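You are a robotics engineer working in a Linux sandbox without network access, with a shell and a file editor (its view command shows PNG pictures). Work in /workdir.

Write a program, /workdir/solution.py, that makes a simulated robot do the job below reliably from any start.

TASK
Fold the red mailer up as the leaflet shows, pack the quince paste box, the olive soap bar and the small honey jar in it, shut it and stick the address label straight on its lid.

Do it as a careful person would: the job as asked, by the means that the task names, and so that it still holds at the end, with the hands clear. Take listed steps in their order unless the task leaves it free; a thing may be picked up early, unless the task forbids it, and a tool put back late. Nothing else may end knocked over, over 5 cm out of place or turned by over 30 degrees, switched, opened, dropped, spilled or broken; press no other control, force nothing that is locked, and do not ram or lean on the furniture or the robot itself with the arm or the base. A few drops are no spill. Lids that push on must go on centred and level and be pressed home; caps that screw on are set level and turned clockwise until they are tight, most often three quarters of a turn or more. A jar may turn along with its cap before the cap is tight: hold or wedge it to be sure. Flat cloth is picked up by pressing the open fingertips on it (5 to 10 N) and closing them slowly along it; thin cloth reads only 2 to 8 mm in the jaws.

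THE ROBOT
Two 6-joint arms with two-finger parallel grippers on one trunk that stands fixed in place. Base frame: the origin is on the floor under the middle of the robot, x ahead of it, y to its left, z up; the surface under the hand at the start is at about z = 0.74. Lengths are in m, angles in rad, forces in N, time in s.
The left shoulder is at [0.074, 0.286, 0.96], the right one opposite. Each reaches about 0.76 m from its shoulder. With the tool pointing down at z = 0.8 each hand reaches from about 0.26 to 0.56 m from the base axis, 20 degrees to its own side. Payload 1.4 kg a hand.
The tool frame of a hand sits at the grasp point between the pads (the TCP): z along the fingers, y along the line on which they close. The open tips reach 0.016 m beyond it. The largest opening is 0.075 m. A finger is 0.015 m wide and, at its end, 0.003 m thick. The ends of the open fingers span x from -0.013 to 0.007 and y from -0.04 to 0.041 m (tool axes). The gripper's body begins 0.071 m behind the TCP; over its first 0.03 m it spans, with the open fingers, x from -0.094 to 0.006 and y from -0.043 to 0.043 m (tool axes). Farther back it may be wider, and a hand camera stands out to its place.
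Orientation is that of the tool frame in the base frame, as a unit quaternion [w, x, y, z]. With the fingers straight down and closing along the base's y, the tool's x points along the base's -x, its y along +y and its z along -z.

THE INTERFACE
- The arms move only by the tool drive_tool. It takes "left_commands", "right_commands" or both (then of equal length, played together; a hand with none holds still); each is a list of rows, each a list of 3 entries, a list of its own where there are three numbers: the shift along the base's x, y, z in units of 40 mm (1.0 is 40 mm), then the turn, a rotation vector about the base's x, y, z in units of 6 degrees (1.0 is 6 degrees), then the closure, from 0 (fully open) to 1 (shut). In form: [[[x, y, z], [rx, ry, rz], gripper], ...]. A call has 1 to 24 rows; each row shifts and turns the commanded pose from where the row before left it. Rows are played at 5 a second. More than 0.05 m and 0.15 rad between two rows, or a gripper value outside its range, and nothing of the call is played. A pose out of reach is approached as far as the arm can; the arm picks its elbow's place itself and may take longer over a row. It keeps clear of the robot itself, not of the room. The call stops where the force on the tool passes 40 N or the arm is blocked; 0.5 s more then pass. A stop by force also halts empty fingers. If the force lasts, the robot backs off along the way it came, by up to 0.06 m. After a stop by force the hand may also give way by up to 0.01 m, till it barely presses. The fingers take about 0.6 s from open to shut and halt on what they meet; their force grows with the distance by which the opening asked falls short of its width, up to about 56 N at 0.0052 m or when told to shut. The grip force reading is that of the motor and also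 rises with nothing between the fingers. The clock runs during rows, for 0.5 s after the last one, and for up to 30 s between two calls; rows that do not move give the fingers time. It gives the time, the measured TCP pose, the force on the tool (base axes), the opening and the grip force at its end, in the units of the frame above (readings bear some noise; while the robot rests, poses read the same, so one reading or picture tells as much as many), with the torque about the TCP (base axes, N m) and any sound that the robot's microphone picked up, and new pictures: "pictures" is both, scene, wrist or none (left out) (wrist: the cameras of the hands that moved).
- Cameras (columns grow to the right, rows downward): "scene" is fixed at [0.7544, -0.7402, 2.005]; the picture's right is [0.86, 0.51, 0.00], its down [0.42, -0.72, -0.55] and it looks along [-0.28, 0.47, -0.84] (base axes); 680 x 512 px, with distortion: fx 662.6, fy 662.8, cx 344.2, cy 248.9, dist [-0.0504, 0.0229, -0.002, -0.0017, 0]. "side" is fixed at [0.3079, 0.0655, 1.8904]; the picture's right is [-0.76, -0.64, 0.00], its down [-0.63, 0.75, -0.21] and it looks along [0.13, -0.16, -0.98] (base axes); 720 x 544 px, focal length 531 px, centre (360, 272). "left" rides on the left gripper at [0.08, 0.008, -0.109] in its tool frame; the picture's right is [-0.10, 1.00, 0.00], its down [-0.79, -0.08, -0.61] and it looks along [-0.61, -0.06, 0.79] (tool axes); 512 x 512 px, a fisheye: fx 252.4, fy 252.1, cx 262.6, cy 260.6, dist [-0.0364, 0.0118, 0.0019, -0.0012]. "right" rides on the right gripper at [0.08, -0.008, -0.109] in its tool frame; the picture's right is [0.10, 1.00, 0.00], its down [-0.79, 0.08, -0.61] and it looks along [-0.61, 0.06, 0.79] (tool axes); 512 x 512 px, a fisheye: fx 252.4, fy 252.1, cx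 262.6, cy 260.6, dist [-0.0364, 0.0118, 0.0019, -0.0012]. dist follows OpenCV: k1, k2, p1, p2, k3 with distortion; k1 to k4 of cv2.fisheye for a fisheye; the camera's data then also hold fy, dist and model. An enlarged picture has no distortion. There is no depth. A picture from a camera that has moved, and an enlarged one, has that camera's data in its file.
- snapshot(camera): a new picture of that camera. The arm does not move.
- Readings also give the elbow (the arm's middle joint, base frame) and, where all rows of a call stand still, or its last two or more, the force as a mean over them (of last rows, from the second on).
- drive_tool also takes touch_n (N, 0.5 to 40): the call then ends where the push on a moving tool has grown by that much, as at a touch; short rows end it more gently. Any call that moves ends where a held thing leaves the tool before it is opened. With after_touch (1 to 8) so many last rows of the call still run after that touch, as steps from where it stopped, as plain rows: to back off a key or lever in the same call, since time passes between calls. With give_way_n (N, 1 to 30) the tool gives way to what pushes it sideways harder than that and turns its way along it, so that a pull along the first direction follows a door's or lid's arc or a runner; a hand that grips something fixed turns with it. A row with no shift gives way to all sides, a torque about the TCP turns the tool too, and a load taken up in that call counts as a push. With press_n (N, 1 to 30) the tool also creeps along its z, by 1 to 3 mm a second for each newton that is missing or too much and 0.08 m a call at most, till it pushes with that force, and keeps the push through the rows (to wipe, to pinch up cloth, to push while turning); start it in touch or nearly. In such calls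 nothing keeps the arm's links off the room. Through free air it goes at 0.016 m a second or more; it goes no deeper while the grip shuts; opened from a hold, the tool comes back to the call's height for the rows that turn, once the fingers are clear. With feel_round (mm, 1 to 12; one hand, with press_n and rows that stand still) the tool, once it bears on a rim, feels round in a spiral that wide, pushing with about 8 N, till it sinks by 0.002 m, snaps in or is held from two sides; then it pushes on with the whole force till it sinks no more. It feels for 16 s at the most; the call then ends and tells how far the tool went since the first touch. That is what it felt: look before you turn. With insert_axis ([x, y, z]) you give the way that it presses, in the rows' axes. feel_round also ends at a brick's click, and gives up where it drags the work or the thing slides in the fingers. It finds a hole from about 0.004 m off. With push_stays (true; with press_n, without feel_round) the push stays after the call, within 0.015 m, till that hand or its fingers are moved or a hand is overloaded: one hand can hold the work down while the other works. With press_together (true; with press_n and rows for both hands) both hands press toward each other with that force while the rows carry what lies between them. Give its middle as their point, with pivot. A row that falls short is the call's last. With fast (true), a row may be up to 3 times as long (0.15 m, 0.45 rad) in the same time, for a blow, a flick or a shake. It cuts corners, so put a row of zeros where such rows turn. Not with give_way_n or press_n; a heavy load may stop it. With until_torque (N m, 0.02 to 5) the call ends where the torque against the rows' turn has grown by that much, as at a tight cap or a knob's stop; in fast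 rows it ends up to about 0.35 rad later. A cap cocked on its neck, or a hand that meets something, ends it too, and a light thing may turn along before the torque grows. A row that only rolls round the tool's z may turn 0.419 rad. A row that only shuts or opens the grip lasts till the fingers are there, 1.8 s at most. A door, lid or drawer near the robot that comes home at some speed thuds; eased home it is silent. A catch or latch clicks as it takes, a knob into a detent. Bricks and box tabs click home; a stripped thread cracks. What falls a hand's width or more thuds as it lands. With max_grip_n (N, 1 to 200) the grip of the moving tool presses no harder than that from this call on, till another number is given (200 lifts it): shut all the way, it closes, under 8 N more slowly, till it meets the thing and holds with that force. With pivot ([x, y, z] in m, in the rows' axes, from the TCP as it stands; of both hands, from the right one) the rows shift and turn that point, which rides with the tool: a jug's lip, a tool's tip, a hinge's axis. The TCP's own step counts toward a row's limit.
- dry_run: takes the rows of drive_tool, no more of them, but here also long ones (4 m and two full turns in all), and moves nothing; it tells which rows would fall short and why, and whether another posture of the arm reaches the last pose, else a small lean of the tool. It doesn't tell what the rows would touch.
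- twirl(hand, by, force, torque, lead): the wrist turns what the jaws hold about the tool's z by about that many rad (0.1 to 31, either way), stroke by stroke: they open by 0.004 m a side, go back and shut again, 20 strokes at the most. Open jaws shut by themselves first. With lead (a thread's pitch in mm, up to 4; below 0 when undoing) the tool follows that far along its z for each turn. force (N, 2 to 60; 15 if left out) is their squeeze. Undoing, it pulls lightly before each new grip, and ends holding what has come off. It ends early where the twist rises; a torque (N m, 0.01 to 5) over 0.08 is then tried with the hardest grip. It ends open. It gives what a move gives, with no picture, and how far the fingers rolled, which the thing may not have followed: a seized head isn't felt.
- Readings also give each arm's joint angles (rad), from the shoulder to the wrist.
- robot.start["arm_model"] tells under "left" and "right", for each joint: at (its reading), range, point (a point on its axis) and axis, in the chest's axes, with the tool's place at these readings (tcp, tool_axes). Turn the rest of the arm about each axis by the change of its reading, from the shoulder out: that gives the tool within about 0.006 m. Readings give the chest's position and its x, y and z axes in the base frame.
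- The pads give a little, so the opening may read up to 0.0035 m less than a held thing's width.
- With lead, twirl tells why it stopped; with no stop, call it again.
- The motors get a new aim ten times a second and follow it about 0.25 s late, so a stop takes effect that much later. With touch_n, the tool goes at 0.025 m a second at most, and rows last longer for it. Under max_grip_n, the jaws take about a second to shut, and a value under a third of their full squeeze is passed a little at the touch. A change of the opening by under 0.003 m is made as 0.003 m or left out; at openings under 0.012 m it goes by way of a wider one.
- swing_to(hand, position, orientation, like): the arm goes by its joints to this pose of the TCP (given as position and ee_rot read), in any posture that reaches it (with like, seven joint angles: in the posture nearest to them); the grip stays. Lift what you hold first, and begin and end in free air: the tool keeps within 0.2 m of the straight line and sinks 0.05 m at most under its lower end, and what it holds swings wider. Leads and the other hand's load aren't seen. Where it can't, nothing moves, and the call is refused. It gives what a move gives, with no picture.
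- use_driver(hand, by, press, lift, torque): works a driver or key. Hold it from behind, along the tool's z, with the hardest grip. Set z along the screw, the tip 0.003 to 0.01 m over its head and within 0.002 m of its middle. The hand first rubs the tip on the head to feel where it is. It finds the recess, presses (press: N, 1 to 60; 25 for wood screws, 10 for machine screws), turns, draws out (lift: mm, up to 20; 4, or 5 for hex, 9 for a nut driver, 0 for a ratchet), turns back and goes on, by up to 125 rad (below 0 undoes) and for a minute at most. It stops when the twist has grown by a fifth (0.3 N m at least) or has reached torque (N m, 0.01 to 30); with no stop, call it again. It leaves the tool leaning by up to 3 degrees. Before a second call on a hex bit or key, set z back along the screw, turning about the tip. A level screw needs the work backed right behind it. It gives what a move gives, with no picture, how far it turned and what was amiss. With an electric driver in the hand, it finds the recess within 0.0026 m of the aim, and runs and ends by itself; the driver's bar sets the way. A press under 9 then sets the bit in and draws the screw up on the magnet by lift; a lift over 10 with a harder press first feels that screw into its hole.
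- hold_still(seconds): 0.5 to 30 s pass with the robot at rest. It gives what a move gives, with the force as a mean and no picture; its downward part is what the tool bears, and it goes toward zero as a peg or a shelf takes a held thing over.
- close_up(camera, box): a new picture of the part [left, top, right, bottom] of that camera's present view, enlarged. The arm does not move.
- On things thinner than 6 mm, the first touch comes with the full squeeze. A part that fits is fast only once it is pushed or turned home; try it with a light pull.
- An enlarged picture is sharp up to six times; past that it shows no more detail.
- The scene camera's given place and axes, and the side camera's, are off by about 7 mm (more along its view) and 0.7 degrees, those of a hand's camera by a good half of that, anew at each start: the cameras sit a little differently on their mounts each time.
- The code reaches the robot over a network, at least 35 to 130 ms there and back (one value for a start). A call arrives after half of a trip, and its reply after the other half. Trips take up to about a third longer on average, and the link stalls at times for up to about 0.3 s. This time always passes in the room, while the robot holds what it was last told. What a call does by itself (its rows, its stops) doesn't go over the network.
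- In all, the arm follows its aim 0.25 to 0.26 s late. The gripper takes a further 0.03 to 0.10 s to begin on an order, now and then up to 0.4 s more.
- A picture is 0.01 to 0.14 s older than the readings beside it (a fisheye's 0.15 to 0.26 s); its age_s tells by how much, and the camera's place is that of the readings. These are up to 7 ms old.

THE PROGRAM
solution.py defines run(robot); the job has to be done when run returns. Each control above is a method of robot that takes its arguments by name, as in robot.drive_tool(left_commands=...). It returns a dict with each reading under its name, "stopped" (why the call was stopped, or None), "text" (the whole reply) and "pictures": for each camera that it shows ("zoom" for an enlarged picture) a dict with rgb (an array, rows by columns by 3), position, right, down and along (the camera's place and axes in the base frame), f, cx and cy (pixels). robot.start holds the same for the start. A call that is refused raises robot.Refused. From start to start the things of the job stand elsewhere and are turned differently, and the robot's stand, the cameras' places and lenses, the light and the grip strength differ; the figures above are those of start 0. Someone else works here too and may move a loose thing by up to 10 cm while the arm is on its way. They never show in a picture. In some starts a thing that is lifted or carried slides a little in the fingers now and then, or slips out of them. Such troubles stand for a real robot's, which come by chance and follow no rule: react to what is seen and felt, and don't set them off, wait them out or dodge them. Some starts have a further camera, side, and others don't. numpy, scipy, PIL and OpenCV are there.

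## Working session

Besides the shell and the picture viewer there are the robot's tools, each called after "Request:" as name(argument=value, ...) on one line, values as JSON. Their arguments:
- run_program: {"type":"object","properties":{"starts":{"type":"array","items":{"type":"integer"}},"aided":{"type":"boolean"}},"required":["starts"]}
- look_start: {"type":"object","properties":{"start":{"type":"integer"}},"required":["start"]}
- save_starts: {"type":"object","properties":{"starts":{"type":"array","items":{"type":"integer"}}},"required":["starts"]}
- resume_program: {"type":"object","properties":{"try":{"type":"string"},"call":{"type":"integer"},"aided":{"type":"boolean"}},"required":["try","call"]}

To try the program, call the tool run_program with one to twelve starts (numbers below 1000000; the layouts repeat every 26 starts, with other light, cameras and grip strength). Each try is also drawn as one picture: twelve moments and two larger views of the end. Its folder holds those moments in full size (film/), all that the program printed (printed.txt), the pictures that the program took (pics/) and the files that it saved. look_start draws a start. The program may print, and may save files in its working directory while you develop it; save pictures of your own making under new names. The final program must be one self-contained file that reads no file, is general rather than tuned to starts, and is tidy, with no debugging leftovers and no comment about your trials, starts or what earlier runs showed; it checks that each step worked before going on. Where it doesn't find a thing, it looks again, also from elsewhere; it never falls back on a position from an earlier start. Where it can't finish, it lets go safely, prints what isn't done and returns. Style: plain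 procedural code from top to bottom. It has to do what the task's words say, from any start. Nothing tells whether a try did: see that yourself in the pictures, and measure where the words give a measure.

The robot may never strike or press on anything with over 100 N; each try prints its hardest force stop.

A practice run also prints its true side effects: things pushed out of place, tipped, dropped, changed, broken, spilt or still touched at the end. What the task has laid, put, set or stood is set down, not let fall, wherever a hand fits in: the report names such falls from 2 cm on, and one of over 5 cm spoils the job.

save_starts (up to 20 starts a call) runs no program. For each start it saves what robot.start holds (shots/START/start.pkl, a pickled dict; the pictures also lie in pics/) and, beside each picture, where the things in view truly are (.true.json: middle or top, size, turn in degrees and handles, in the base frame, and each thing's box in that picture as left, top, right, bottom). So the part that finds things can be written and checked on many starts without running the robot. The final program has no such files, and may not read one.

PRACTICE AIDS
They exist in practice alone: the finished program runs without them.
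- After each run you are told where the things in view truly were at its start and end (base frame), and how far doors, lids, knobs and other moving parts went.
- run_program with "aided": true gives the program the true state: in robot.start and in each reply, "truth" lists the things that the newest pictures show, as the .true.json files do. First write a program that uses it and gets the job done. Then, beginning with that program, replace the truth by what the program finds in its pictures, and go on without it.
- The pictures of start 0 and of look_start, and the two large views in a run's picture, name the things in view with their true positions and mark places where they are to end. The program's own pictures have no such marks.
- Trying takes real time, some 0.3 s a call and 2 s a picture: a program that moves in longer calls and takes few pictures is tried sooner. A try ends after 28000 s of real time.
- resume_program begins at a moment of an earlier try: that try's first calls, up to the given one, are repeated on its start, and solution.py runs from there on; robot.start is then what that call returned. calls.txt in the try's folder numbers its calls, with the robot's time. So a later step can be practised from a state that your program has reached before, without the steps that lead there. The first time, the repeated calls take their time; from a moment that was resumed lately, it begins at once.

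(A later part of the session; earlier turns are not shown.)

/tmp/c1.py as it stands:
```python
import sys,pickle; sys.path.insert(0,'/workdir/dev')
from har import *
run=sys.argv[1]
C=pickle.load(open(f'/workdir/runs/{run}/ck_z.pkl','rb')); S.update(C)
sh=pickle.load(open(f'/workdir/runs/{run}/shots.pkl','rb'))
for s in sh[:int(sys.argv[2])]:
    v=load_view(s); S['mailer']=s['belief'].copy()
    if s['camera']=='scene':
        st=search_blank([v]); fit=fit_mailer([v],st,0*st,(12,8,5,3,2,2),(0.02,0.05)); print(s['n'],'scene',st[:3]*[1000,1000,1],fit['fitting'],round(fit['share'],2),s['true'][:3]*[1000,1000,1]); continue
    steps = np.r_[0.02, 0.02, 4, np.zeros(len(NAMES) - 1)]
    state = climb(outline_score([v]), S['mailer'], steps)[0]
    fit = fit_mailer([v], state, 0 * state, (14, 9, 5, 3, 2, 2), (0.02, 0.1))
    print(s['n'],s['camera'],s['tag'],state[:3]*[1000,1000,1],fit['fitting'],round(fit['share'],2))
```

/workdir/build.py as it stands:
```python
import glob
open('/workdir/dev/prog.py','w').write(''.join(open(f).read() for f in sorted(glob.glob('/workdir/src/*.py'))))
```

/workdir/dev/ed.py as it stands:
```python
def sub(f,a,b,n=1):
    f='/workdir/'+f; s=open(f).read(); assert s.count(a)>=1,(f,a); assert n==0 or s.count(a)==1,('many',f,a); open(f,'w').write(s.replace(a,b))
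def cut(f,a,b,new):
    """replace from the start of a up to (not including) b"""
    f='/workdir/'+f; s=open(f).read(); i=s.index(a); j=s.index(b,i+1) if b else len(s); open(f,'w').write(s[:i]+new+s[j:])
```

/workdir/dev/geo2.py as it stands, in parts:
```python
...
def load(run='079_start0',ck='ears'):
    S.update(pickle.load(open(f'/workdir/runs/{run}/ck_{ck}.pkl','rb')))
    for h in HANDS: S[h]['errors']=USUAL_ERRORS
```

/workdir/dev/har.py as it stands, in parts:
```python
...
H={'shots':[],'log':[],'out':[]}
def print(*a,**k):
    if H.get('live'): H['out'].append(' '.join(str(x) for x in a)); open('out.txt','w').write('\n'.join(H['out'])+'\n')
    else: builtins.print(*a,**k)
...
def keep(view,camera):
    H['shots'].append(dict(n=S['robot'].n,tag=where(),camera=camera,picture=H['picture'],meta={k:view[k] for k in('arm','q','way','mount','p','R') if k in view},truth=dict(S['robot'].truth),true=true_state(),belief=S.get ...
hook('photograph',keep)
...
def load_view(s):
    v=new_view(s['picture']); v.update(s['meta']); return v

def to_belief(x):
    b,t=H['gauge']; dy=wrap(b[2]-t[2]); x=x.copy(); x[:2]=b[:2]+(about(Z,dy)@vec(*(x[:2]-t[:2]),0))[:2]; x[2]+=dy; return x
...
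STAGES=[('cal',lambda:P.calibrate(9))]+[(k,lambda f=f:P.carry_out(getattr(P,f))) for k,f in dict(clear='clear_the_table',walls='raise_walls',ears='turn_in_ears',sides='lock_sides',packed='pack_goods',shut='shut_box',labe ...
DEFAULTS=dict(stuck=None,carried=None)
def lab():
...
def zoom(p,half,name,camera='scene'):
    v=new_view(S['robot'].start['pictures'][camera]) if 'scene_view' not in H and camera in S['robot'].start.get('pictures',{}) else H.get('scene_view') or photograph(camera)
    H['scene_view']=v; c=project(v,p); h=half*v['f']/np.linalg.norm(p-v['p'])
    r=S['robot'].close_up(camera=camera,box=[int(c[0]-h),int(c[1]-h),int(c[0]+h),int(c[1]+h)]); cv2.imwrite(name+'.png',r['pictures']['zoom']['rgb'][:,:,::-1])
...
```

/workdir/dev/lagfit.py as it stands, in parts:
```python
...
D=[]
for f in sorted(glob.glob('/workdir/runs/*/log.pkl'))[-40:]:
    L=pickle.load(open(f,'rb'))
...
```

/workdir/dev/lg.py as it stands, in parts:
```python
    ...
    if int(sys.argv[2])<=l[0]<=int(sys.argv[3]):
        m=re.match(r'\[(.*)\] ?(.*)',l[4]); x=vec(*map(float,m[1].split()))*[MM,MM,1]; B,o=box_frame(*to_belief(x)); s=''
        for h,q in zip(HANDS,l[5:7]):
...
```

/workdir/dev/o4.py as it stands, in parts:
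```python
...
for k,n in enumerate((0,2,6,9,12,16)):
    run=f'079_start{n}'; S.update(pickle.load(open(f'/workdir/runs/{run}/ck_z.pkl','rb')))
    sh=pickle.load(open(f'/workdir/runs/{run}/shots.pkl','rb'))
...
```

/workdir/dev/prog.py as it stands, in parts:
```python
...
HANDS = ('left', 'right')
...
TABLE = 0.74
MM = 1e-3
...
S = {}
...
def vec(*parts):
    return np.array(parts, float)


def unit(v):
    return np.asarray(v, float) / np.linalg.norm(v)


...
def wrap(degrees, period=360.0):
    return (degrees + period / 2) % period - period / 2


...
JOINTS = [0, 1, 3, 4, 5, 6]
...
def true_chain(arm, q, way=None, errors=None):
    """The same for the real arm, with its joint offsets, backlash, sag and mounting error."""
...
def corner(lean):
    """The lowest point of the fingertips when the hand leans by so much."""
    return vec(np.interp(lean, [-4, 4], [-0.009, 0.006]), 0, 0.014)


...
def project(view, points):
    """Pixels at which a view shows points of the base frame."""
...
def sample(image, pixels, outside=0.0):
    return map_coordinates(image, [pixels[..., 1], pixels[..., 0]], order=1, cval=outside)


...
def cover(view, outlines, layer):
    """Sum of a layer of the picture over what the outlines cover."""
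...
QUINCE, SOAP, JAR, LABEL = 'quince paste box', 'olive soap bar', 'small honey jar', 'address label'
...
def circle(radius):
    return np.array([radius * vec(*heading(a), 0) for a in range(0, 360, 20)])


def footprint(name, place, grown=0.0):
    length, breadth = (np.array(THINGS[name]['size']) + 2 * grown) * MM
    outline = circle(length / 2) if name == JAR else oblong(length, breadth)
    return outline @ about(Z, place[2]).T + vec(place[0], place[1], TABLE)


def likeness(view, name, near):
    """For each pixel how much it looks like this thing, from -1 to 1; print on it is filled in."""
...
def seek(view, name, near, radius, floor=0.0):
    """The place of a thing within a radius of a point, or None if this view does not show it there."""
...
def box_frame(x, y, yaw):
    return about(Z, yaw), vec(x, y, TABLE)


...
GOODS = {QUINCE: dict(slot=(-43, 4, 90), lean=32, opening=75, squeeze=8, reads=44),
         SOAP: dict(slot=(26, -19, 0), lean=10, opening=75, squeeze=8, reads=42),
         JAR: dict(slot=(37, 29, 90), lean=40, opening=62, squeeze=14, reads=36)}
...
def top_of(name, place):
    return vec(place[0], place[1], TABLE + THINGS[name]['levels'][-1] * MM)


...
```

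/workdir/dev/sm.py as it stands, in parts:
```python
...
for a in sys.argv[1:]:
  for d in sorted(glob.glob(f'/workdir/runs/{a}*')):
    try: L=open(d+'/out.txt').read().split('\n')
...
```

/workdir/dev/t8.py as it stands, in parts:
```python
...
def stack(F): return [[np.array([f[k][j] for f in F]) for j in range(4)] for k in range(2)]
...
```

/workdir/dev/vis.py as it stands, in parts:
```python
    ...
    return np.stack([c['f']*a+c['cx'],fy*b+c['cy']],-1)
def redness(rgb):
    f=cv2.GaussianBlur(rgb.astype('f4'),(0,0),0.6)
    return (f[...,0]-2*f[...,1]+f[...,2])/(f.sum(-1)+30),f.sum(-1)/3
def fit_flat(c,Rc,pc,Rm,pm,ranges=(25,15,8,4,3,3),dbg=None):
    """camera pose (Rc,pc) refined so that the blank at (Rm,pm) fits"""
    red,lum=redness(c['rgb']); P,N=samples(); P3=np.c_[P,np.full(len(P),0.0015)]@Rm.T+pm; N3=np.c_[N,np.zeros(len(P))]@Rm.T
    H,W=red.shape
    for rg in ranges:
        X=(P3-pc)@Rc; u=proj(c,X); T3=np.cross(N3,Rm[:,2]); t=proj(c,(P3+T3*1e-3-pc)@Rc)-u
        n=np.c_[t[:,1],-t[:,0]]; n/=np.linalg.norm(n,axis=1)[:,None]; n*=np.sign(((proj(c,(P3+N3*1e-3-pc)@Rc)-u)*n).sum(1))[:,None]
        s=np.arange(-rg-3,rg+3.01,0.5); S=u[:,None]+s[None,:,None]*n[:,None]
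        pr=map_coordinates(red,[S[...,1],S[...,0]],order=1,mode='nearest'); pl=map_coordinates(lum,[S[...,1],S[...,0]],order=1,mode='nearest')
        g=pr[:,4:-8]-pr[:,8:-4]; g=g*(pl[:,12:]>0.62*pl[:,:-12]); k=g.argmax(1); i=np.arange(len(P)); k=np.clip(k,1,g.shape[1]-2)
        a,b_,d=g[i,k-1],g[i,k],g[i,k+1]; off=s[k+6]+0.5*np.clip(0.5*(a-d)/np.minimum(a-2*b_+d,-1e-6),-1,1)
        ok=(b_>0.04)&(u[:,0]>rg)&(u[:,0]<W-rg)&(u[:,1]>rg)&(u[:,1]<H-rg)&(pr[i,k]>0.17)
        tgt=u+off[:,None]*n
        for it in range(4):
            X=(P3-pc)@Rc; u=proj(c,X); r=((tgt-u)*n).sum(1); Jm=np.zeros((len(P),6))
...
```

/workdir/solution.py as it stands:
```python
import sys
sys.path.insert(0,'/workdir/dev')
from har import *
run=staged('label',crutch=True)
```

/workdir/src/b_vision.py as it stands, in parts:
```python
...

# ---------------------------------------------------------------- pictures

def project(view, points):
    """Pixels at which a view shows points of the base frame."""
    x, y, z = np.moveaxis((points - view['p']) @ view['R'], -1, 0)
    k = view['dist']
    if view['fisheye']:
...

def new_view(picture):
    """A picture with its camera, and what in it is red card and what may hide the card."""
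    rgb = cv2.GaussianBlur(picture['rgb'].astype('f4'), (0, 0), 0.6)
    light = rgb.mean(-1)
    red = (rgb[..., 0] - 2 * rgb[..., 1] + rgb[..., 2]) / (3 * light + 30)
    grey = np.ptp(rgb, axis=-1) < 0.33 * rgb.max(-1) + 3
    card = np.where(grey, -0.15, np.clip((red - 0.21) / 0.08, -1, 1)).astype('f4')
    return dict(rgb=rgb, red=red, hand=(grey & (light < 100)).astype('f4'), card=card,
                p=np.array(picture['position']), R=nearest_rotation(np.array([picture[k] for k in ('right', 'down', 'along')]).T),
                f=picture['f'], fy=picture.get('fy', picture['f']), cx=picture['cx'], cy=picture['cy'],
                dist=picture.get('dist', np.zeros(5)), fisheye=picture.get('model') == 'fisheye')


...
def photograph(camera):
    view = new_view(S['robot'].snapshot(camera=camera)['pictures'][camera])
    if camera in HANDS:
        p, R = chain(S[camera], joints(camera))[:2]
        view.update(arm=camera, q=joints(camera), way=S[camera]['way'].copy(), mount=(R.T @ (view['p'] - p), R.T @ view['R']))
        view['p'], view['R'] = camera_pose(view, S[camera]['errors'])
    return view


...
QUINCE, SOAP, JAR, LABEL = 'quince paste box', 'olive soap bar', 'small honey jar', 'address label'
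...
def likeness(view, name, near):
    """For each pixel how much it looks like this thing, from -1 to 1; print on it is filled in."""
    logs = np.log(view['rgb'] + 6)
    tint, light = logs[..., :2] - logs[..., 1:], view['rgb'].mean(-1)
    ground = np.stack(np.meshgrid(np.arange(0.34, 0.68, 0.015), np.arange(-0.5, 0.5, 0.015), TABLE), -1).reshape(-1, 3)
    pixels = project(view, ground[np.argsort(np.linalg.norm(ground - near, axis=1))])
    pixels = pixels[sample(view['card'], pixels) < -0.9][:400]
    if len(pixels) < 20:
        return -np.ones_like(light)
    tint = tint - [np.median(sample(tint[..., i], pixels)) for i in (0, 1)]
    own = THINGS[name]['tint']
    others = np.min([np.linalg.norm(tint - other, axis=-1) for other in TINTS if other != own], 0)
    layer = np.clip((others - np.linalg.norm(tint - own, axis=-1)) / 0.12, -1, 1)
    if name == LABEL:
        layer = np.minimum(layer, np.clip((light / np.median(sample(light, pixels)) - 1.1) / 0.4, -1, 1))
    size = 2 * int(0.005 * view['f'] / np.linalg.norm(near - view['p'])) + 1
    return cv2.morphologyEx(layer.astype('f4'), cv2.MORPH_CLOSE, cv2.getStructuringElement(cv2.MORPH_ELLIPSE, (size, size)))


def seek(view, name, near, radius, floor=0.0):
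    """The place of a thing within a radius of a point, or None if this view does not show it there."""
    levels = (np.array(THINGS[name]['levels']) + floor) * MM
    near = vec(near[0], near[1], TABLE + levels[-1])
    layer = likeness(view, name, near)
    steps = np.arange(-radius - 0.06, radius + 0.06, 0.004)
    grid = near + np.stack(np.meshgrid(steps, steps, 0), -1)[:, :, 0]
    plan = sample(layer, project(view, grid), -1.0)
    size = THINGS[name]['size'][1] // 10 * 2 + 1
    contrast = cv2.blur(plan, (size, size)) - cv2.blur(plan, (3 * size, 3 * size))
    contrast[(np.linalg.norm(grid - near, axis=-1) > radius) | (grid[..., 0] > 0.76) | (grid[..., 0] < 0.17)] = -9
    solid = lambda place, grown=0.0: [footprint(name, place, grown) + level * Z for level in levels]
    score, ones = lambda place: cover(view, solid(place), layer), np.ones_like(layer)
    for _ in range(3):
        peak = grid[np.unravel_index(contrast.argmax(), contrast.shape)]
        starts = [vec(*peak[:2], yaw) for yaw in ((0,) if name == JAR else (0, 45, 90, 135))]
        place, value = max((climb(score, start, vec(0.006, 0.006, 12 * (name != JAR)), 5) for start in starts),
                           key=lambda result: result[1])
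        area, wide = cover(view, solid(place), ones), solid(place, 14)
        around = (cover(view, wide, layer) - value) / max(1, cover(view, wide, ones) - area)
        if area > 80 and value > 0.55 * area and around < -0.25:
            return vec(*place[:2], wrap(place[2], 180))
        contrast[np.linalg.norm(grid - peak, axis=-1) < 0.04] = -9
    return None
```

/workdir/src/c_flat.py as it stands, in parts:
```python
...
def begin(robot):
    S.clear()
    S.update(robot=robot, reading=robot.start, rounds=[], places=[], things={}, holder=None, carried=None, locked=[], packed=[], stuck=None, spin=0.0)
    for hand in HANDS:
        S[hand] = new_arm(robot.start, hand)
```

```bash
cd /workdir; cat > /tmp/e1.py <<'E'
import sys; sys.path.insert(0,'/workdir/dev')
from ed import *
sub('src/b_vision.py','''def new_view(picture):
    """A picture with its camera, and what in it is red card and what may hide the card."""
    rgb = cv2.GaussianBlur(picture['rgb'].astype('f4'), (0, 0), 0.6)
    light = rgb.mean(-1)
    red = (rgb[..., 0] - 2 * rgb[..., 1] + rgb[..., 2]) / (3 * light + 30)
''','''def redness(rgb):
    return (rgb[..., 0] - 2 * rgb[..., 1] + rgb[..., 2]) / (rgb.sum(-1) + 30)


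def white_balance(picture):
    """The gains that give the card its usual colour, in a picture of the whole blank."""
    rgb = cv2.blur(picture['rgb'].astype('f4'), (5, 5))
    red = redness(rgb)
    gains = CARD_COLOUR / np.median(rgb[red >= 0.85 * np.percentile(red, 98)] + 1, 0)
    return gains / gains.mean()


def new_view(picture, gains):
    """A picture with its camera, and what in it is red card and what may hide the card."""
    rgb = cv2.GaussianBlur((picture['rgb'] * gains).astype('f4'), (0, 0), 0.6)
    light, red = rgb.mean(-1), redness(rgb)
''')
sub('src/b_vision.py','''# ---------------------------------------------------------------- pictures

''','''# ---------------------------------------------------------------- pictures

CARD_COLOUR = vec(157, 61, 54)


''')
sub('src/b_vision.py','''    view = new_view(S['robot'].snapshot(camera=camera)['pictures'][camera])
''','''    picture, gains = S['robot'].snapshot(camera=camera)['pictures'][camera], S['gains'].setdefault(camera, [])
    if not S['rounds'] or not gains:
        gains.append(white_balance(picture))
    view = new_view(picture, np.median(gains, 0))
''')
sub('src/c_flat.py',"S.update(robot=robot, reading=robot.start, rounds=[], places=[], things={}, holder=None, carried=None, locked=[], packed=[], stuck=None, spin=0.0)",
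"""S.update(robot=robot, reading=robot.start, gains={}, rounds=[], places=[], things={}, holder=None, carried=None, locked=[], packed=[],
             stuck=None, spin=0.0)""")
sub('dev/har.py',"v=new_view(s['picture']); v.update","v=new_view(s['picture'],s.get('gains',1.0)); v.update")
sub('dev/har.py',"picture=H['picture'],meta=","picture=H['picture'],gains=np.median(S['gains'][camera],0),meta=")
sub('dev/har.py',"v=new_view(S['robot'].start['pictures'][camera])","v=new_view(S['robot'].start['pictures'][camera],1.0)")
sub('dev/har.py',"DEFAULTS=dict(stuck=None,carried=None)","DEFAULTS=dict(stuck=None,carried=None,gains={k:[np.ones(3)] for k in('left','right','scene')})")
E
python3 /tmp/e1.py; python3 build.py; sed -i "s/v=load_view(s); S/s['gains']=white_balance(s['picture']); print(s['gains'].round(2).tolist(),end=' '); v=load_view(s); S/" /tmp/c1.py; python3 /tmp/c1.py 089_start1 19 | tail -12; grep -n -A8 'raise_back_wall' runs/089_start6/out.txt | cut -c1-170 | head -24
```

```text
[1.09, 0.96, 0.94] 17 left calibrate:844 [387.1  98.3 268. ] 235 0.91
[1.09, 0.97, 0.94] 19 left calibrate:844 [392.1  95.8 269.5] 165 0.8
[1.07, 0.98, 0.95] 22 left calibrate:844 [387.1  98.3 268. ] 200 0.92
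[1.23, 0.94, 0.83] 25 right calibrate:844 [387.1  78.3 267. ] 194 0.91
[1.26, 0.92, 0.81] 27 right calibrate:844 [379.6  85.8 269. ] 201 0.85
[1.26, 0.92, 0.82] 29 right calibrate:844 [387.1  75.8 268.5] 218 0.9
[1.25, 0.93, 0.82] 31 right calibrate:844 [402.1  73.3 266. ] 206 0.87
[1.26, 0.92, 0.82] 33 right calibrate:844 [397.1  65.8 268. ] 198 0.84
[1.26, 0.92, 0.82] 36 right calibrate:844 [382.1  85.8 269.5] 221 0.88
[1.26, 0.92, 0.82] 38 right calibrate:844 [384.6  80.8 270. ] 221 0.86
[1.25, 0.93, 0.82] 40 right calibrate:844 [387.1  65.8 271.5] 226 0.87
[1.24, 0.93, 0.83] 42 right calibrate:844 [379.6  85.8 270. ] 188 0.82
17:195 raise_back_wall/bend_tuck_and_front n449 0.97 e(-1 -0 0.5)  [389 -21 -4] F=16 tk=17
18:218 raise_back_wall n453 0.96 e(-1 -1 0.3)  [389 -21 -4] B=96 lb=-42 lid=-6 tk=15
19-  !! call 225 press_on:1083 left hand out of reach, approached as far as the arm can: row 7 (row 7: the arm would meet the robot's body; short by 0.013 m and 0.035 rad
20-  balk 226 press_on:1083 the arm was held up
21-236 raise_walls n37 0.10 e(-5 69 -15.5) F+11 B+20 lb-8 [339 84 -22] B=74 lb=-33
22-   crutch
23-  !! call 239 press_on:1080 left hand out of reach, approached as far as the arm can: row 1 (row 1: the arm would meet the robot's body; short by 0.006 m and 0.0 rad)
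24-  balk 240 press_on:1080 the arm was held up
25-250 raise_walls n96 0.23 e(-3 17 -1.2) F+21 lid-9 [339 84 -22] lf=2
26-   crutch
```

```bash
cd /workdir; sed -n '1,200p' runs/089_start11/out.txt | cut -c1-150 | sed 's/hand out of reach, approached as far as the arm can//' | sed -n '6,60p'
```

```text
64 found addres [ 331.9 -365.6  -21.8] e(0 -0 -0.2)
67 found quince [586.8 248.1  18. ] e(1 -0 0.5)
87 found olive  [309.8 329.8  30.8] e(3 2 -0.7)
105 found small  [ 532.5 -262.     0. ] e(-1 0 -0.0)
126 clear_the_table n381 0.95 e(1 -0 -0.0)  [368 -14 132] 
== ck clear call 127 t=222.3 real=243
136 move_blank n401 0.91 e(1 -0 0.0)  [393 15 132] 
146 move_blank n434 0.97 e(1 0 0.1)  [421 50 132] 
157 move_blank n451 1.00 e(1 -1 0.2)  [440 75 132] 
173 move_blank n418 0.93 e(1 -0 0.3)  [423 26 67] 
183 move_blank n451 0.96 e(-0 -0 -0.5)  [450 29 68] 
200 move_blank n450 0.98 e(-0 0 -0.0)  [425 19 34] 
216 move_blank n461 0.98 e(0 0 0.2)  [415 22 23] 
234 move_blank n459 0.97 e(0 0 -0.1)  [406 27 12] 
252 move_blank n461 0.96 e(1 1 0.4)  [403 24 9] 
  !! call 255 press_on:1081 row 3 (right hand): the arm was blocked; the commanded pose is n 
  balk 257 press_on:1081 the arm was held up
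268 raise_walls n469 0.97 e(0 0 0.2)  [403 24 9] 
  !! call 274 press_on:1082 row 3 (right hand): the force on the tool passed its limit at 40 [[-0.7, 0.4, -0.4], [1.0, 1.6, -0.9]]
  balk 276 press_on:1082 the arm was held up
287 raise_walls n463 0.96 e(1 1 0.2)  [403 24 9] 
  !! call 292 press_on:1082 row 2 (right hand): the force on the tool passed its limit at 40 [[-0.2, 0.6, 0.1], [-0.3, -0.1, -1.3]]
  balk 294 press_on:1082 the arm was held up
305 raise_walls n465 0.96 e(0 1 0.2)  [403 24 9] 
  !! call 311 press_on:1083 row 2 (right hand): the force on the tool passed its limit at 40 [[-0.3, -0.2, -0.5], [2.1, 1.8, -0.7]]
  balk 313 press_on:1083 the arm was held up
324 raise_walls n465 0.97 e(0 0 0.2)  [403 24 9] 
336 move_blank n463 0.96 e(1 1 0.4)  [394 2 -1] 
  edge missed
  edge missed
360 raise_back_wall/bend_tuck_and_front n458 0.94 e(0 1 0.3)  [385 -20 1] 
  edge missed
  edge missed
383 raise_back_wall/bend_tuck_and_front n457 0.95 e(-0 0 0.1)  [380 -38 2] F=11
  edge missed
395 raise_back_wall/bend_tuck_and_front n448 0.96 e(1 -0 0.1)  [379 -32 2] tk=9
418 raise_back_wall n453 0.95 e(1 -1 -0.1)  [379 -32 2] B=97 lb=-44 rb=-44 lid=-7
  !! call 425 press_on:1083 left : row 7 (row 7: the arm would meet the robot's body; short by 0.00
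  balk 426 press_on:1083 the arm was held up
436 raise_walls n390 0.93 e(1 -0 -0.4) lb-4 [339 94 -27] B=82 lb=-35 rb=-35
  !! call 439 press_on:1080 left : row 2 (row 2: the arm would meet the robot's body; short by 0.02
  balk 440 press_on:1080 the arm was held up
450 raise_walls n405 0.92 e(1 -0 -0.4)  [336 153 -34] B=80
  !! call 452 raise_front_wall:1369 left : row 15 (row 15: the arm would meet the robot's body; sho
  balk 453 raise_front_wall:1369 the arm was held up
464 raise_walls n401 0.90 e(1 -1 -0.6)  [337 177 -37] lid=-9
  !! call 466 raise_front_wall:1369 left : row 15 (row 15: the arm would meet the robot's body; sho
  balk 467 raise_front_wall:1369 the arm was held up
478 raise_walls n405 0.92 e(1 -1 0.2)  [338 181 -38] 
carry_out:2037>raise_walls:1993>persist:1205 Trouble('the front wall does not stand')
== ck z call 479 t=826.5 real=954
```

```bash
cd /workdir; python3 dev/lg.py 089_start11 252 276 | cut -c1-150; python3 dev/lg.py 089_start11 337 352 | cut -c1-150; grep -h -A1 'missed' runs/08[0-9]*/out.txt | grep -c missed;  grep -h 'bend_tuck_and_front n\|bend_inner_wall n' runs/08[0-9]*/out.txt | cut -c1-110
```

```text
253 stow box=403 24 9
254 press_on r(212 92 70)e(3 1 3)w0 
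255 press_on r(204 86 17)e(-6 -6 -11)w0 
258 withdraw 
259 withdraw 
260 withdraw 
261 stow r(204 87 19)e(-0 2 2)w0 
262 withdraw r(207 88 25)e(2 2 6)w0 
263 withdraw r(170 66 69)e(1 -1 6)w0 
264 withdraw 
265 stow 
266 observe 
269 stow 
270 press_on r(217 95 76)e(8 4 9)w0 
271 press_on r(204 88 26)e(-5 -3 0)w0 
272 press_on r(216 96 31)e(7 5 4)w0 
273 press_on r(204 89 9)e(-5 -2 -17)w0 
274 press_on r(199 85 2)e(-10 -5 -25)w0 
337 stow box=394 2 -1
338 lift_edge r(-26 -94 51)e(-4 -3 -3)w75 
339 lift_edge r(-22 -92 12)e(-1 -1 -0)w75 
340 lift_edge r(-20 -90 13)e(1 0 0)w75 
341 lift_edge r(-23 -93 11)e(-2 -2 -1)w75 
342 lift_edge r(-21 -92 13)e(0 -1 0)w75 
343 lift_edge r(-30 -95 0)e(-8 -4 -4)w75 
344 lift_edge r(-28 -90 2)e(-7 -2 -2)w64 
345 lift_edge r(-23 -61 7)e(-2 15 -20)w10 F=1 box=394 0 -1
346 lift_edge box=384 -28 1
347 lift_edge r(-21 -63 13)e(-7 -6 -6)w0 
348 lift_edge r(-15 -68 66)e(-1 -5 -1)w75 box=385 -24 1
349 stow 
350 lift_edge l(14 297 51)e(-4 0 -1)w66 
351 lift_edge l(18 297 10)e(-0 -0 1)w66 
352 lift_edge l(18 299 4)e(-0 2 2)w66 
15
196 raise_back_wall/bend_tuck_and_front n454 0.97 e(-0 -1 0.1)  [398 9 1] F=16 tk=10
272 bend_inner_wall n586 0.96 e(0 1 0.8)  [465 27 -90] LI=18
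289 bend_inner_wall n580 0.95 e(0 -0 0.9)  [465 41 -90] RI=17
268 raise_back_wall/bend_tuck_and_front n454 0.96 e(-0 1 -0.0)  [405 15 3] F=11
284 raise_back_wall/bend_tuck_and_front n455 0.96 e(-0 0 0.0)  [404 10 3] tk=16
384 bend_inner_wall n578 0.97 e(0 -0 -0.7)  [470 29 -89] LI=16
400 bend_inner_wall n576 0.96 e(1 -1 0.0)  [471 32 -90] 
230 raise_back_wall/bend_tuck_and_front n450 0.95 e(-0 -2 0.5)  [405 -7 2] F=10
245 raise_back_wall/bend_tuck_and_front n451 0.96 e(-0 -1 0.5)  [405 -5 2] tk=10
325 bend_inner_wall n527 0.94 e(0 -1 0.7)  [472 31 -90] LI=17
342 bend_inner_wall n543 0.96 e(1 -0 0.5)  [473 36 -90] 
360 raise_back_wall/bend_tuck_and_front n458 0.94 e(0 1 0.3)  [385 -20 1] 
383 raise_back_wall/bend_tuck_and_front n457 0.95 e(-0 0 0.1)  [380 -38 2] F=11
395 raise_back_wall/bend_tuck_and_front n448 0.96 e(1 -0 0.1)  [379 -32 2] tk=9
163 raise_back_wall/bend_tuck_and_front n455 0.96 e(-1 -1 -0.3)  [403 -15 -1] F=8
181 raise_back_wall/bend_tuck_and_front n454 0.96 e(-1 -1 -0.6)  [401 -23 -1] tk=16
219 raise_front_wall/bend_tuck_and_front n325 0.67 e(0 -2 -0.7) lid+5 [400 -20 -1] F=22 B=82
275 bend_inner_wall n585 0.96 e(1 -2 -0.3)  [464 24 -89] LI=12
291 bend_inner_wall n586 0.98 e(2 -1 -0.5)  [464 29 -89] RI=16
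196 raise_back_wall/bend_tuck_and_front n457 0.95 e(-1 0 0.7)  [394 -18 -4] F=7 tk=11
212 raise_back_wall/bend_tuck_and_front n459 0.97 e(-1 1 0.3)  [394 -14 -4] F=17
289 bend_inner_wall n590 0.97 e(0 2 0.8)  [477 22 -89] LI=12
302 bend_inner_wall n584 0.97 e(-0 1 0.3)  [478 28 -89] RI=16
173 raise_back_wall/bend_tuck_and_front n452 0.97 e(-1 -2 0.1)  [392 5 -1] F=16 tk=4
188 raise_back_wall/bend_tuck_and_front n455 0.97 e(-1 -3 0.3)  [392 10 -1] 
203 raise_back_wall/bend_tuck_and_front n447 0.96 e(-0 -2 0.6)  [390 -1 -1] tk=16
278 bend_inner_wall n572 0.94 e(1 -2 -0.0)  [466 24 -89] LI=12
297 bend_inner_wall n573 0.95 e(1 -2 0.2)  [468 46 -90] RI=13
195 raise_back_wall/bend_tuck_and_front n449 0.97 e(-1 -0 0.5)  [389 -21 -4] F=16 tk=17
```

```bash
cd /workdir; cat > /tmp/le.py <<'E'
import sys,pickle,glob,re; sys.path.insert(0,'/workdir/dev')
from har import *
for d in sorted(sum([glob.glob(f'runs/{a}*') for a in sys.argv[1:]],[])):
    try: L=pickle.load(open(d+'/log.pkl','rb')); C=pickle.load(open(d+'/ck_z.pkl','rb'))
    except Exception: continue
    S.update(C); H['gauge']=C['gauge']; grp=[]
    for l in L:
        if l[1].startswith('lift_edge'):
            if not grp or l[0]-grp[-1][-1][0]>1: grp.append([])
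            grp[-1].append(l)
    for g in grp:
        h=[h for h in HANDS if g[0][7][h]['rows']][0]; w=[l[3][h][1]*1000 for l in g]
        k=[i for i,l in enumerate(g) if l[7][h]['rows'][-1][2]==1 and i>1][0]
        s=''
        for l in g[k-1:k+2]:
            m=re.match(r'\[(.*)\] ?(.*)',g[0][4]); x=vec(*map(float,m[1].split()))*[MM,MM,1]; B,o=box_frame(*to_belief(x))
            p,R=true_chain(S[h],np.array(l[5+HANDS.index(h)])[JOINTS])[:2]; ww=l[3][h][1]
            c=corner(np.degrees(np.arcsin(-R[2,0])))
            f=sorted([B.T@(p+R@(c+sg*ww/2*Y)-o)*1000 for sg in(-1,1)],key=lambda v:np.linalg.norm(v[:2]))
            ax=0 if abs(f[1][0])>150 else 1
            s+=f' | {abs(f[0][ax]):.0f},{f[0][2]:.1f} o{f[1][2]:.1f} w{ww*1000:.0f}'
        A=dict(a.split('=') for a in g[-1][4].split('] ')[1].split()) if g[-1][4].split(']')[1].strip() else {}
        kind='F' if ax==1 and h=='right' else 'tk' if ax==1 else h[0].upper()+'I'
        print(d[5:].replace('_start',':'),g[0][0],kind,s,'->',A.get(kind,0))
E
python3 /tmp/le.py 089 081 080
```

```text
081:0 170 F  | 62,-2.3 o-3.3 w75 | 61,0.6 o-0.7 w66 | 54,2.5 o40.6 w63 -> 16
081:0 183 tk  | 235,2.1 o0.2 w66 | 234,2.4 o0.3 w65 | 232,2.9 o30.2 w46 -> 10
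081:0 258 LI  | 164,-2.7 o-4.7 w70 | 163,-2.4 o-4.3 w67 | 165,2.8 o37.9 w56 -> 18
081:0 274 RI  | 161,-2.3 o-4.1 w70 | 162,-0.6 o-2.3 w68 | 164,2.7 o38.1 w57 -> 17
081:12 243 F  | 55,0.3 o-1.8 w75 | 57,1.9 o0.2 w67 | 58,2.7 o29.1 w44 -> 11
081:12 255 tk  | 253,2.8 o0.3 w66 | 253,3.2 o0.8 w54 | 256,3.3 o3.3 w0 -> 0
081:12 270 tk  | 239,2.8 o0.2 w66 | 241,3.0 o0.6 w61 | 240,3.4 o35.9 w53 -> 16
081:12 370 LI  | 163,-0.8 o-2.4 w70 | 163,0.0 o-1.5 w69 | 165,3.0 o37.8 w56 -> 16
081:12 386 RI  | 165,-1.5 o-3.7 w70 | 163,-0.1 o-2.2 w66 | 160,2.2 o39.5 w62 -> 13
081:9 205 F  | 59,-1.5 o-3.4 w75 | 60,-0.6 o-2.4 w66 | 59,0.0 o30.4 w50 -> 10
081:9 217 tk  | 253,2.7 o-0.1 w66 | 253,2.1 o-0.5 w61 | 254,3.0 o13.4 w18 -> 0
081:9 232 tk  | 239,2.1 o0.2 w66 | 237,1.8 o-0.6 w61 | 241,3.2 o7.6 w8 -> 10
081:9 311 LI  | 162,-1.4 o-3.9 w70 | 163,-1.7 o-3.8 w66 | 165,3.2 o37.7 w56 -> 17
081:9 327 RI  | 163,-3.0 o-4.9 w70 | 162,-1.7 o-3.4 w66 | 159,-0.7 o36.7 w63 -> 10
089:11 338 F  | 58,-1.3 o-3.3 w75 | 58,0.4 o-1.6 w64 | 61,1.6 o7.2 w10 -> 1
089:11 350 tk  | 266,4.6 o2.5 w66 | 267,4.9 o2.8 w61 | 267,5.4 o17.7 w21 -> 0
089:11 362 F  | 57,-1.3 o-3.3 w74 | 58,0.7 o-1.4 w63 | 64,2.8 o10.3 w13 -> 11
089:11 373 tk  | 259,5.0 o2.8 w66 | 262,4.6 o2.5 w58 | 262,5.1 o14.7 w17 -> 0
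089:11 385 tk  | 239,4.8 o2.6 w66 | 239,5.0 o2.9 w64 | 237,5.1 o30.4 w43 -> 9
089:14 139 F  | 58,0.3 o-1.7 w75 | 57,1.7 o-0.3 w67 | 57,2.7 o20.2 w30 -> 8
089:14 151 tk  | 249,3.1 o0.7 w65 | 250,2.6 o0.2 w54 | 250,4.2 o15.9 w20 -> 0
089:14 165 tk  | 239,3.5 o1.4 w66 | 239,3.4 o0.9 w59 | 238,4.4 o36.4 w53 -> 16Traceback (most recent call last):
  File "/tmp/le.py", line 13, in <module>
    k=[i for i,l in enumerate(g) if l[7][h]['rows'][-1][2]==1 and i>1][0]
      ~~~~~~~~~~~~~~~~~~~~~~~~~~~~~~~~~~~~~~~~~~~~~~~~~~~~~~~~~~~~~~~~^^^
IndexError: list index out of range
```

```bash
cd /workdir; sed -i 's/        k=\[i for i,l in enumerate(g) if l\[7\]\[h\]\[.rows.\]\[-1\]\[2\]==1 and i>1\]\[0\]/        ks=[i for i,l in enumerate(g) if l[7][h]["rows"][-1][2]==1 and i>1]\n        if not ks: continue\n        k=ks[0]/' /tmp/le.py; python3 /tmp/le.py 089_start14 089_start3 089_start4 089_start6 | tail -n +4
```

```text
089:14 205 F  | 60,0.7 o-1.2 w75 | 59,2.0 o0.1 w66 | 57,3.3 o38.3 w58 -> 22
089:14 261 LI  | 163,0.0 o-1.7 w70 | 164,1.2 o-0.4 w63 | 165,4.0 o38.5 w56 -> 12
089:14 277 RI  | 164,0.2 o-1.9 w70 | 166,0.0 o-1.9 w64 | 166,2.0 o37.0 w57 -> 16
089:3 171 F  | 61,-1.6 o-3.4 w75 | 61,0.9 o-0.5 w63 | 56,1.1 o27.3 w44 -> 7
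089:3 183 tk  | 251,2.6 o0.3 w66 | 253,2.6 o0.4 w55 | 247,4.8 o34.2 w51 -> 11
089:3 198 F  | 55,-0.8 o-2.8 w75 | 55,0.3 o-1.6 w68 | 55,1.5 o36.8 w59 -> 17
089:3 274 LI  | 166,1.5 o-0.2 w71 | 168,1.0 o-0.6 w64 | 166,3.2 o37.8 w57 -> 16
089:3 291 RI  | 162,-3.1 o-4.9 w70 | 162,-1.7 o-3.3 w67 | 157,0.1 o36.7 w61 -> 16
089:4 151 F  | 63,0.9 o-0.7 w75 | 63,2.2 o0.5 w66 | 62,3.1 o38.8 w58 -> 16
089:4 163 tk  | 233,1.7 o-0.9 w66 | 234,1.7 o-1.0 w64 | 236,2.2 o16.4 w24 -> 4
089:4 175 tk  | 237,1.9 o-0.7 w66 | 235,1.9 o-0.7 w64 | 235,2.4 o19.1 w28 -> 4
089:4 190 tk  | 237,1.6 o-0.6 w66 | 236,1.9 o-0.5 w62 | 237,2.6 o34.4 w52 -> 16
089:4 264 LI  | 160,-1.9 o-4.2 w71 | 162,-0.8 o-2.9 w63 | 161,1.8 o36.5 w57 -> 12
089:4 280 RI  | 169,-0.8 o-2.4 w70 | 168,0.1 o-1.5 w64 | 167,2.9 o38.2 w57 -> 16Traceback (most recent call last):
  File "/tmp/le.py", line 13, in <module>
    ks=[i for i,l in enumerate(g) if l[7][h]["rows"][-1][2]==1 and i>1]
                                     ~~~~~~~~~~~~~~~^^^^
TypeError: 'NoneType' object is not subscriptable
```

```bash
cd /workdir; tail -12 runs/089_start3/out.txt | cut -c1-150; cat > /tmp/c4.py <<'E'
import sys,pickle; sys.path.insert(0,'/workdir/dev')
from har import *
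run=sys.argv[1]
S.update(pickle.load(open(f'/workdir/runs/{run}/ck_z.pkl','rb')))
for s in pickle.load(open(f'/workdir/runs/{run}/shots.pkl','rb')):
    if s['tag'].startswith('pick_up') and s['n']>int(sys.argv[2]):
        print(s['n'],seek(load_view(s),QUINCE,S['things'][QUINCE],0.03),S['things'][QUINCE]); last=s
cv2.imwrite('/tmp/m.png',last['picture']['rgb'][:,:,::-1])
print([(l[0],l[1],round(l[3]['left'][1]*1000)) for l in pickle.load(open(f'/workdir/runs/{run}/log.pkl','rb'))[-10:]])
E
python3 /tmp/c4.py 089_start3 470
```

```text
431 fold_side/hold_base n258 0.92 e(-1 2 0.4)  [478 40 -91] B=89 lb=90
  ~~ call 452 lock_side:1566 heard: click, click
459 fold_side n534 0.85 e(0 2 0.6)  [479 41 -91] rf=90 RO=90 RT=95
475 carry n531 0.86 e(0 2 0.6)  [426 25 -90] 
== ck sides call 476 t=855.2 real=1128
478 found quince [259.5 447.4 -48.8] e(-2 4 1.4)
482 found quince [258.6 445.5 -48. ] e(-3 2 2.1)
486 found quince [258.9 445.8 -48.8] e(-2 2 1.4)
490 found quince [259.1 446.  -49.5] e(-2 3 0.6)
494 found quince [259.4 445.5 -49.5] e(-2 2 0.6)
carry_out:2037>pack_goods:2015>persist:1200>pack:1618>pick_up:1024 Trouble('the quince paste box cannot be picked up')
== ck z call 496 t=913.9 real=1196
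480 None [  0.3   0.4 -49.5]
484 None [  0.3   0.4 -49.5]
488 None [  0.3   0.4 -49.5]
492 None [  0.3   0.4 -49.5]
496 None [  0.3   0.4 -49.5]
[(477, 'look_at:952', 74), (479, 'pick_up:1009', 74), (481, 'look_at:952', 74), (483, 'pick_up:1009', 74), (485, 'look_at:952', 74), (487, 'pick_up:1009', 74), (489, 'look_at:952', 74), (491, 'pick_up:1009', 74), (493, 'look_at:952', 74), (495, 'pick_up:1009', 74)]
```

View /tmp/m.png

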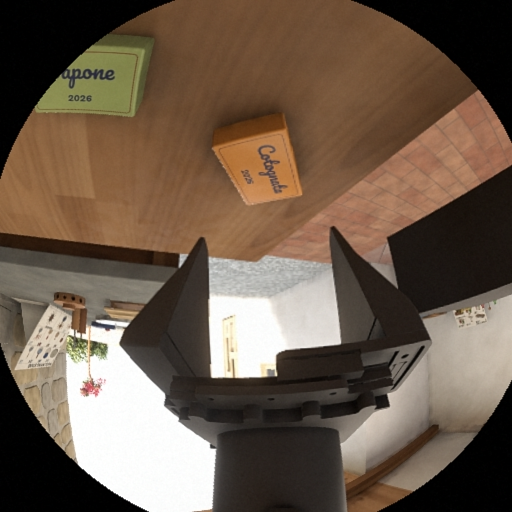

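```bash
cd /workdir; cat >> /tmp/c4.py <<'E'
v=load_view(last); pl=S['things'][QUINCE]; near=top_of(QUINCE,pl); L=likeness(v,QUINCE,near)
solid=lambda g:[footprint(QUINCE,pl,g)+l*MM*Z for l in (0,6,12,18)]; o=np.ones_like(L)
print(cover(v,solid(0),L)/cover(v,solid(0),o),(cover(v,solid(14),L)-cover(v,solid(0),L))/(cover(v,solid(14),o)-cover(v,solid(0),o)))
ground = np.stack(np.meshgrid(np.arange(0.34, 0.68, 0.015), np.arange(-0.5, 0.5, 0.015), TABLE), -1).reshape(-1, 3)
px=project(v, ground[np.argsort(np.linalg.norm(ground - near, axis=1))]); px=px[sample(v['card'], px) < -0.9][:400]; print(len(px))
im=cv2.cvtColor((L*127+127).astype('u1'),cv2.COLOR_GRAY2BGR)
for p in px: cv2.circle(im,tuple(p.astype(int).tolist()),1,(0,255,0))
cv2.polylines(im,[project(v,solid(0)[-1]).astype(np.int32)],True,(0,0,255)); cv2.imwrite('/tmp/m.png',im)
E
python3 /tmp/c4.py 089_start3 495 | tail -2
```

```text
0.3606361885477175 -0.9898446416511175
54
```

View /tmp/m.png

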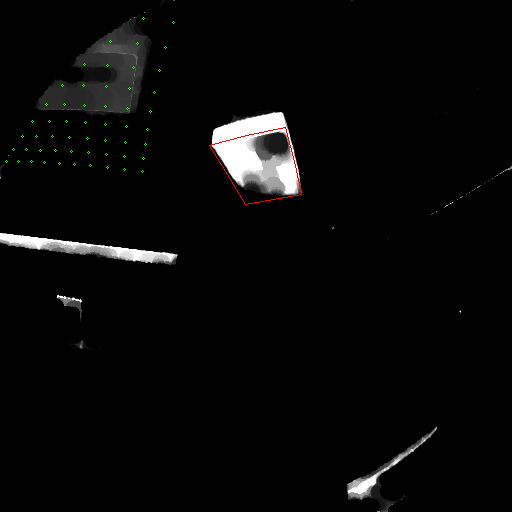

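```bash
cd /workdir; cat >> /tmp/c4.py <<'E'
np.set_printoptions(precision=2)
for nm,(x,y) in dict(tab_ref=(90,150),tab_l=(190,170),tab_r=(330,130),tab_up=(240,80),q_side=(250,123),q_top=(240,150),q_low=(262,193),q_r=(290,180),floor=(400,200),soap=(60,100)).items():
    c=v['rgb'][y-2:y+3,x-2:x+3].mean((0,1)); print(nm,c.round(),-np.diff(np.log(c+6)))
E
python3 /tmp/c4.py 089_start3 495 | tail -10; ls dev
```

```text
tab_ref [131.  91.  59.] [0.34 0.41]
tab_l [121.  84.  55.] [0.34 0.39]
tab_r [117.  84.  57.] [0.31 0.36]
tab_up [105.  74.  49.] [0.33 0.37]
q_side [91. 51. 19.] [0.53 0.82]
q_top [183. 119.  63.] [0.41 0.6 ]
q_low [199. 137.  83.] [0.36 0.47]
q_r [190. 126.  68.] [0.4  0.57]
floor [164. 121.  94.] [0.3  0.24]
soap [140. 143.  83.] [-0.02  0.52]
__pycache__
b1.py
body.pkl
cal6.pkl
core.py
d1.py
d10.py
d2.py
d3.py
d4.py
d5.py
d6.py
d7.py
d8.py
d9.py
dbg.py
dry.py
ed.py
err6.pkl
exp_carry.py
exp_walls.py
exp_walls2.py
fold.py
g1.py
g2.py
g3.py
g4.py
g5.py
g6.py
geo2.py
geom.py
har.py
kin.py
label.py
labreach.py
lagfit.py
lay.py
lg.py
mont.py
mt.py
o1.py
o2.py
o3.py
o4.py
o5.py
prog.py
rb.py
rect.py
rv.py
show.py
shut.py
shut_ok073.py
shut_old1.py
shut_old2.py
shutreach.py
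sm.py
t1.py
t2.py
t3.py
t4.py
t5.py
t6.py
t7.py
t8.py
t9.py
v1.py
v2.py
v3.py
vis.py
```

```bash
cd /workdir; cat > /tmp/e2.py <<'E'
import sys; sys.path.insert(0,'/workdir/dev')
from ed import *
sub('src/b_vision.py','''    size = 2 * int(0.005''','''    if name == QUINCE:
        warmth = np.minimum(view['rgb'][..., 0] - view['rgb'][..., 1], view['rgb'][..., 1] - view['rgb'][..., 2])
        layer = np.maximum(layer, np.clip((warmth / np.median(sample(warmth, pixels)) - 1.45) / 0.2, -1, 1))
    size = 2 * int(0.005''')
sub('src/b_vision.py',"ground = np.stack(np.meshgrid(np.arange(0.34, 0.68, 0.015), np.arange(-0.5, 0.5, 0.015), TABLE), -1).reshape(-1, 3)",
"ground = np.stack(np.meshgrid(np.arange(0.28, 0.68, 0.015), np.arange(-0.55, 0.55, 0.015), TABLE), -1).reshape(-1, 3)")
sub('src/b_vision.py',"value > 0.55 * area and around","value > 0.4 * area and around")
E
python3 /tmp/e2.py; python3 build.py; cat > dev/seekreg.py <<'E'
"""seekreg.py RUNPREFIX...: seek on close views against the truth"""
import sys,pickle,glob; sys.path.insert(0,'/workdir/dev')
from har import *
R={}
for d in sorted(sum([glob.glob(f'/workdir/runs/{a}*') for a in sys.argv[1:]],[])):
    try: sh=pickle.load(open(d+'/shots.pkl','rb')); C=pickle.load(open(d+'/ck_z.pkl','rb'))
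    except Exception: continue
    if C.get('gauge') is None: continue
    S.update(C); H['gauge']=C['gauge']
    G={h:np.median([white_balance(s['picture']) for s in sh if s['camera']==h and s['tag'].startswith('calib')] or [np.ones(3)],0) for h in HANDS}
    for s in sh:
        if not s['tag'].startswith(('look_at:','pick_up')): continue
        s['gains']=G[s['camera']]; v=None
        for name in GOODS:
            t=s['truth'].get(name)
            if not t or t['n']!=s['n']: continue
            p=to_belief(vec(*t['centre'][:2],t['yaw'])); ray=(top_of(name,p)-s['meta']['p'])@s['meta']['R']
            if np.linalg.norm(ray)>.3 or unit(ray)[2]<.8: continue
            v=v or load_view(s); r=seek(v,name,p,0.05)
            e=None if r is None else (np.linalg.norm((r-p)[:2])*1000,abs(wrap(r[2]-p[2],180))*(name!=JAR)); R.setdefault(name,[]).append(e)
            if e is None or e[0]>5 or e[1]>4: print(d[-11:],s['n'],s['tag'],name,e)
for k,v in R.items(): print(k,len(v),np.mean([e for e in v if e],0))
E
time python3 dev/seekreg.py 089 081 080 083
```

```text
080_start12 58 look_at:955 small honey jar (np.float64(5.762215285807968), np.float64(0.0))
/081_start0 56 look_at:955 small honey jar (np.float64(5.02493781056055), np.float64(0.0))
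081_start12 48 look_at:955 quince paste box (np.float64(5.138701197773727), np.float64(0.3636751035189434))
081_start12 58 look_at:955 small honey jar (np.float64(5.2737557774321235), np.float64(0.0))
/083_start9 571 pick_up:1012 olive soap bar (np.float64(9.76121150267744), np.float64(0.4870252613800403))
/083_start9 575 pick_up:1012 olive soap bar (np.float64(13.613527279878866), np.float64(0.4870252613800403))
/083_start9 577 look_at:955 olive soap bar (np.float64(8.253787009609574), np.float64(0.4870252613800403))
089_start11 107 pick_up:1010 small honey jar (np.float64(6.864765108873039), np.float64(0.0))
089_start14 51 look_at:953 olive soap bar (np.float64(6.89655711206689), np.float64(0.4447069528243901))
089_start14 64 look_at:953 quince paste box (np.float64(5.876329636771618), np.float64(0.1947069528243901))
089_start14 66 pick_up:1010 quince paste box (np.float64(6.485560885536452), np.float64(0.1947069528243901))
089_start14 84 look_at:953 olive soap bar (np.float64(6.950719387228891), np.float64(1.05529304717561))
089_start14 86 pick_up:1010 olive soap bar (np.float64(6.714024500997988), np.float64(0.4447069528243901))
/089_start3 48 look_at:953 olive soap bar (np.float64(5.340002340823577), np.float64(0.10436660734819725))
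quince paste box 55 [2.8 0.6]
olive soap bar 52 [3.5 0.6]
small honey jar 31 [2.4 0. ]
real	1m11.390s
user	1m5.735s
sys	0m5.618s
```

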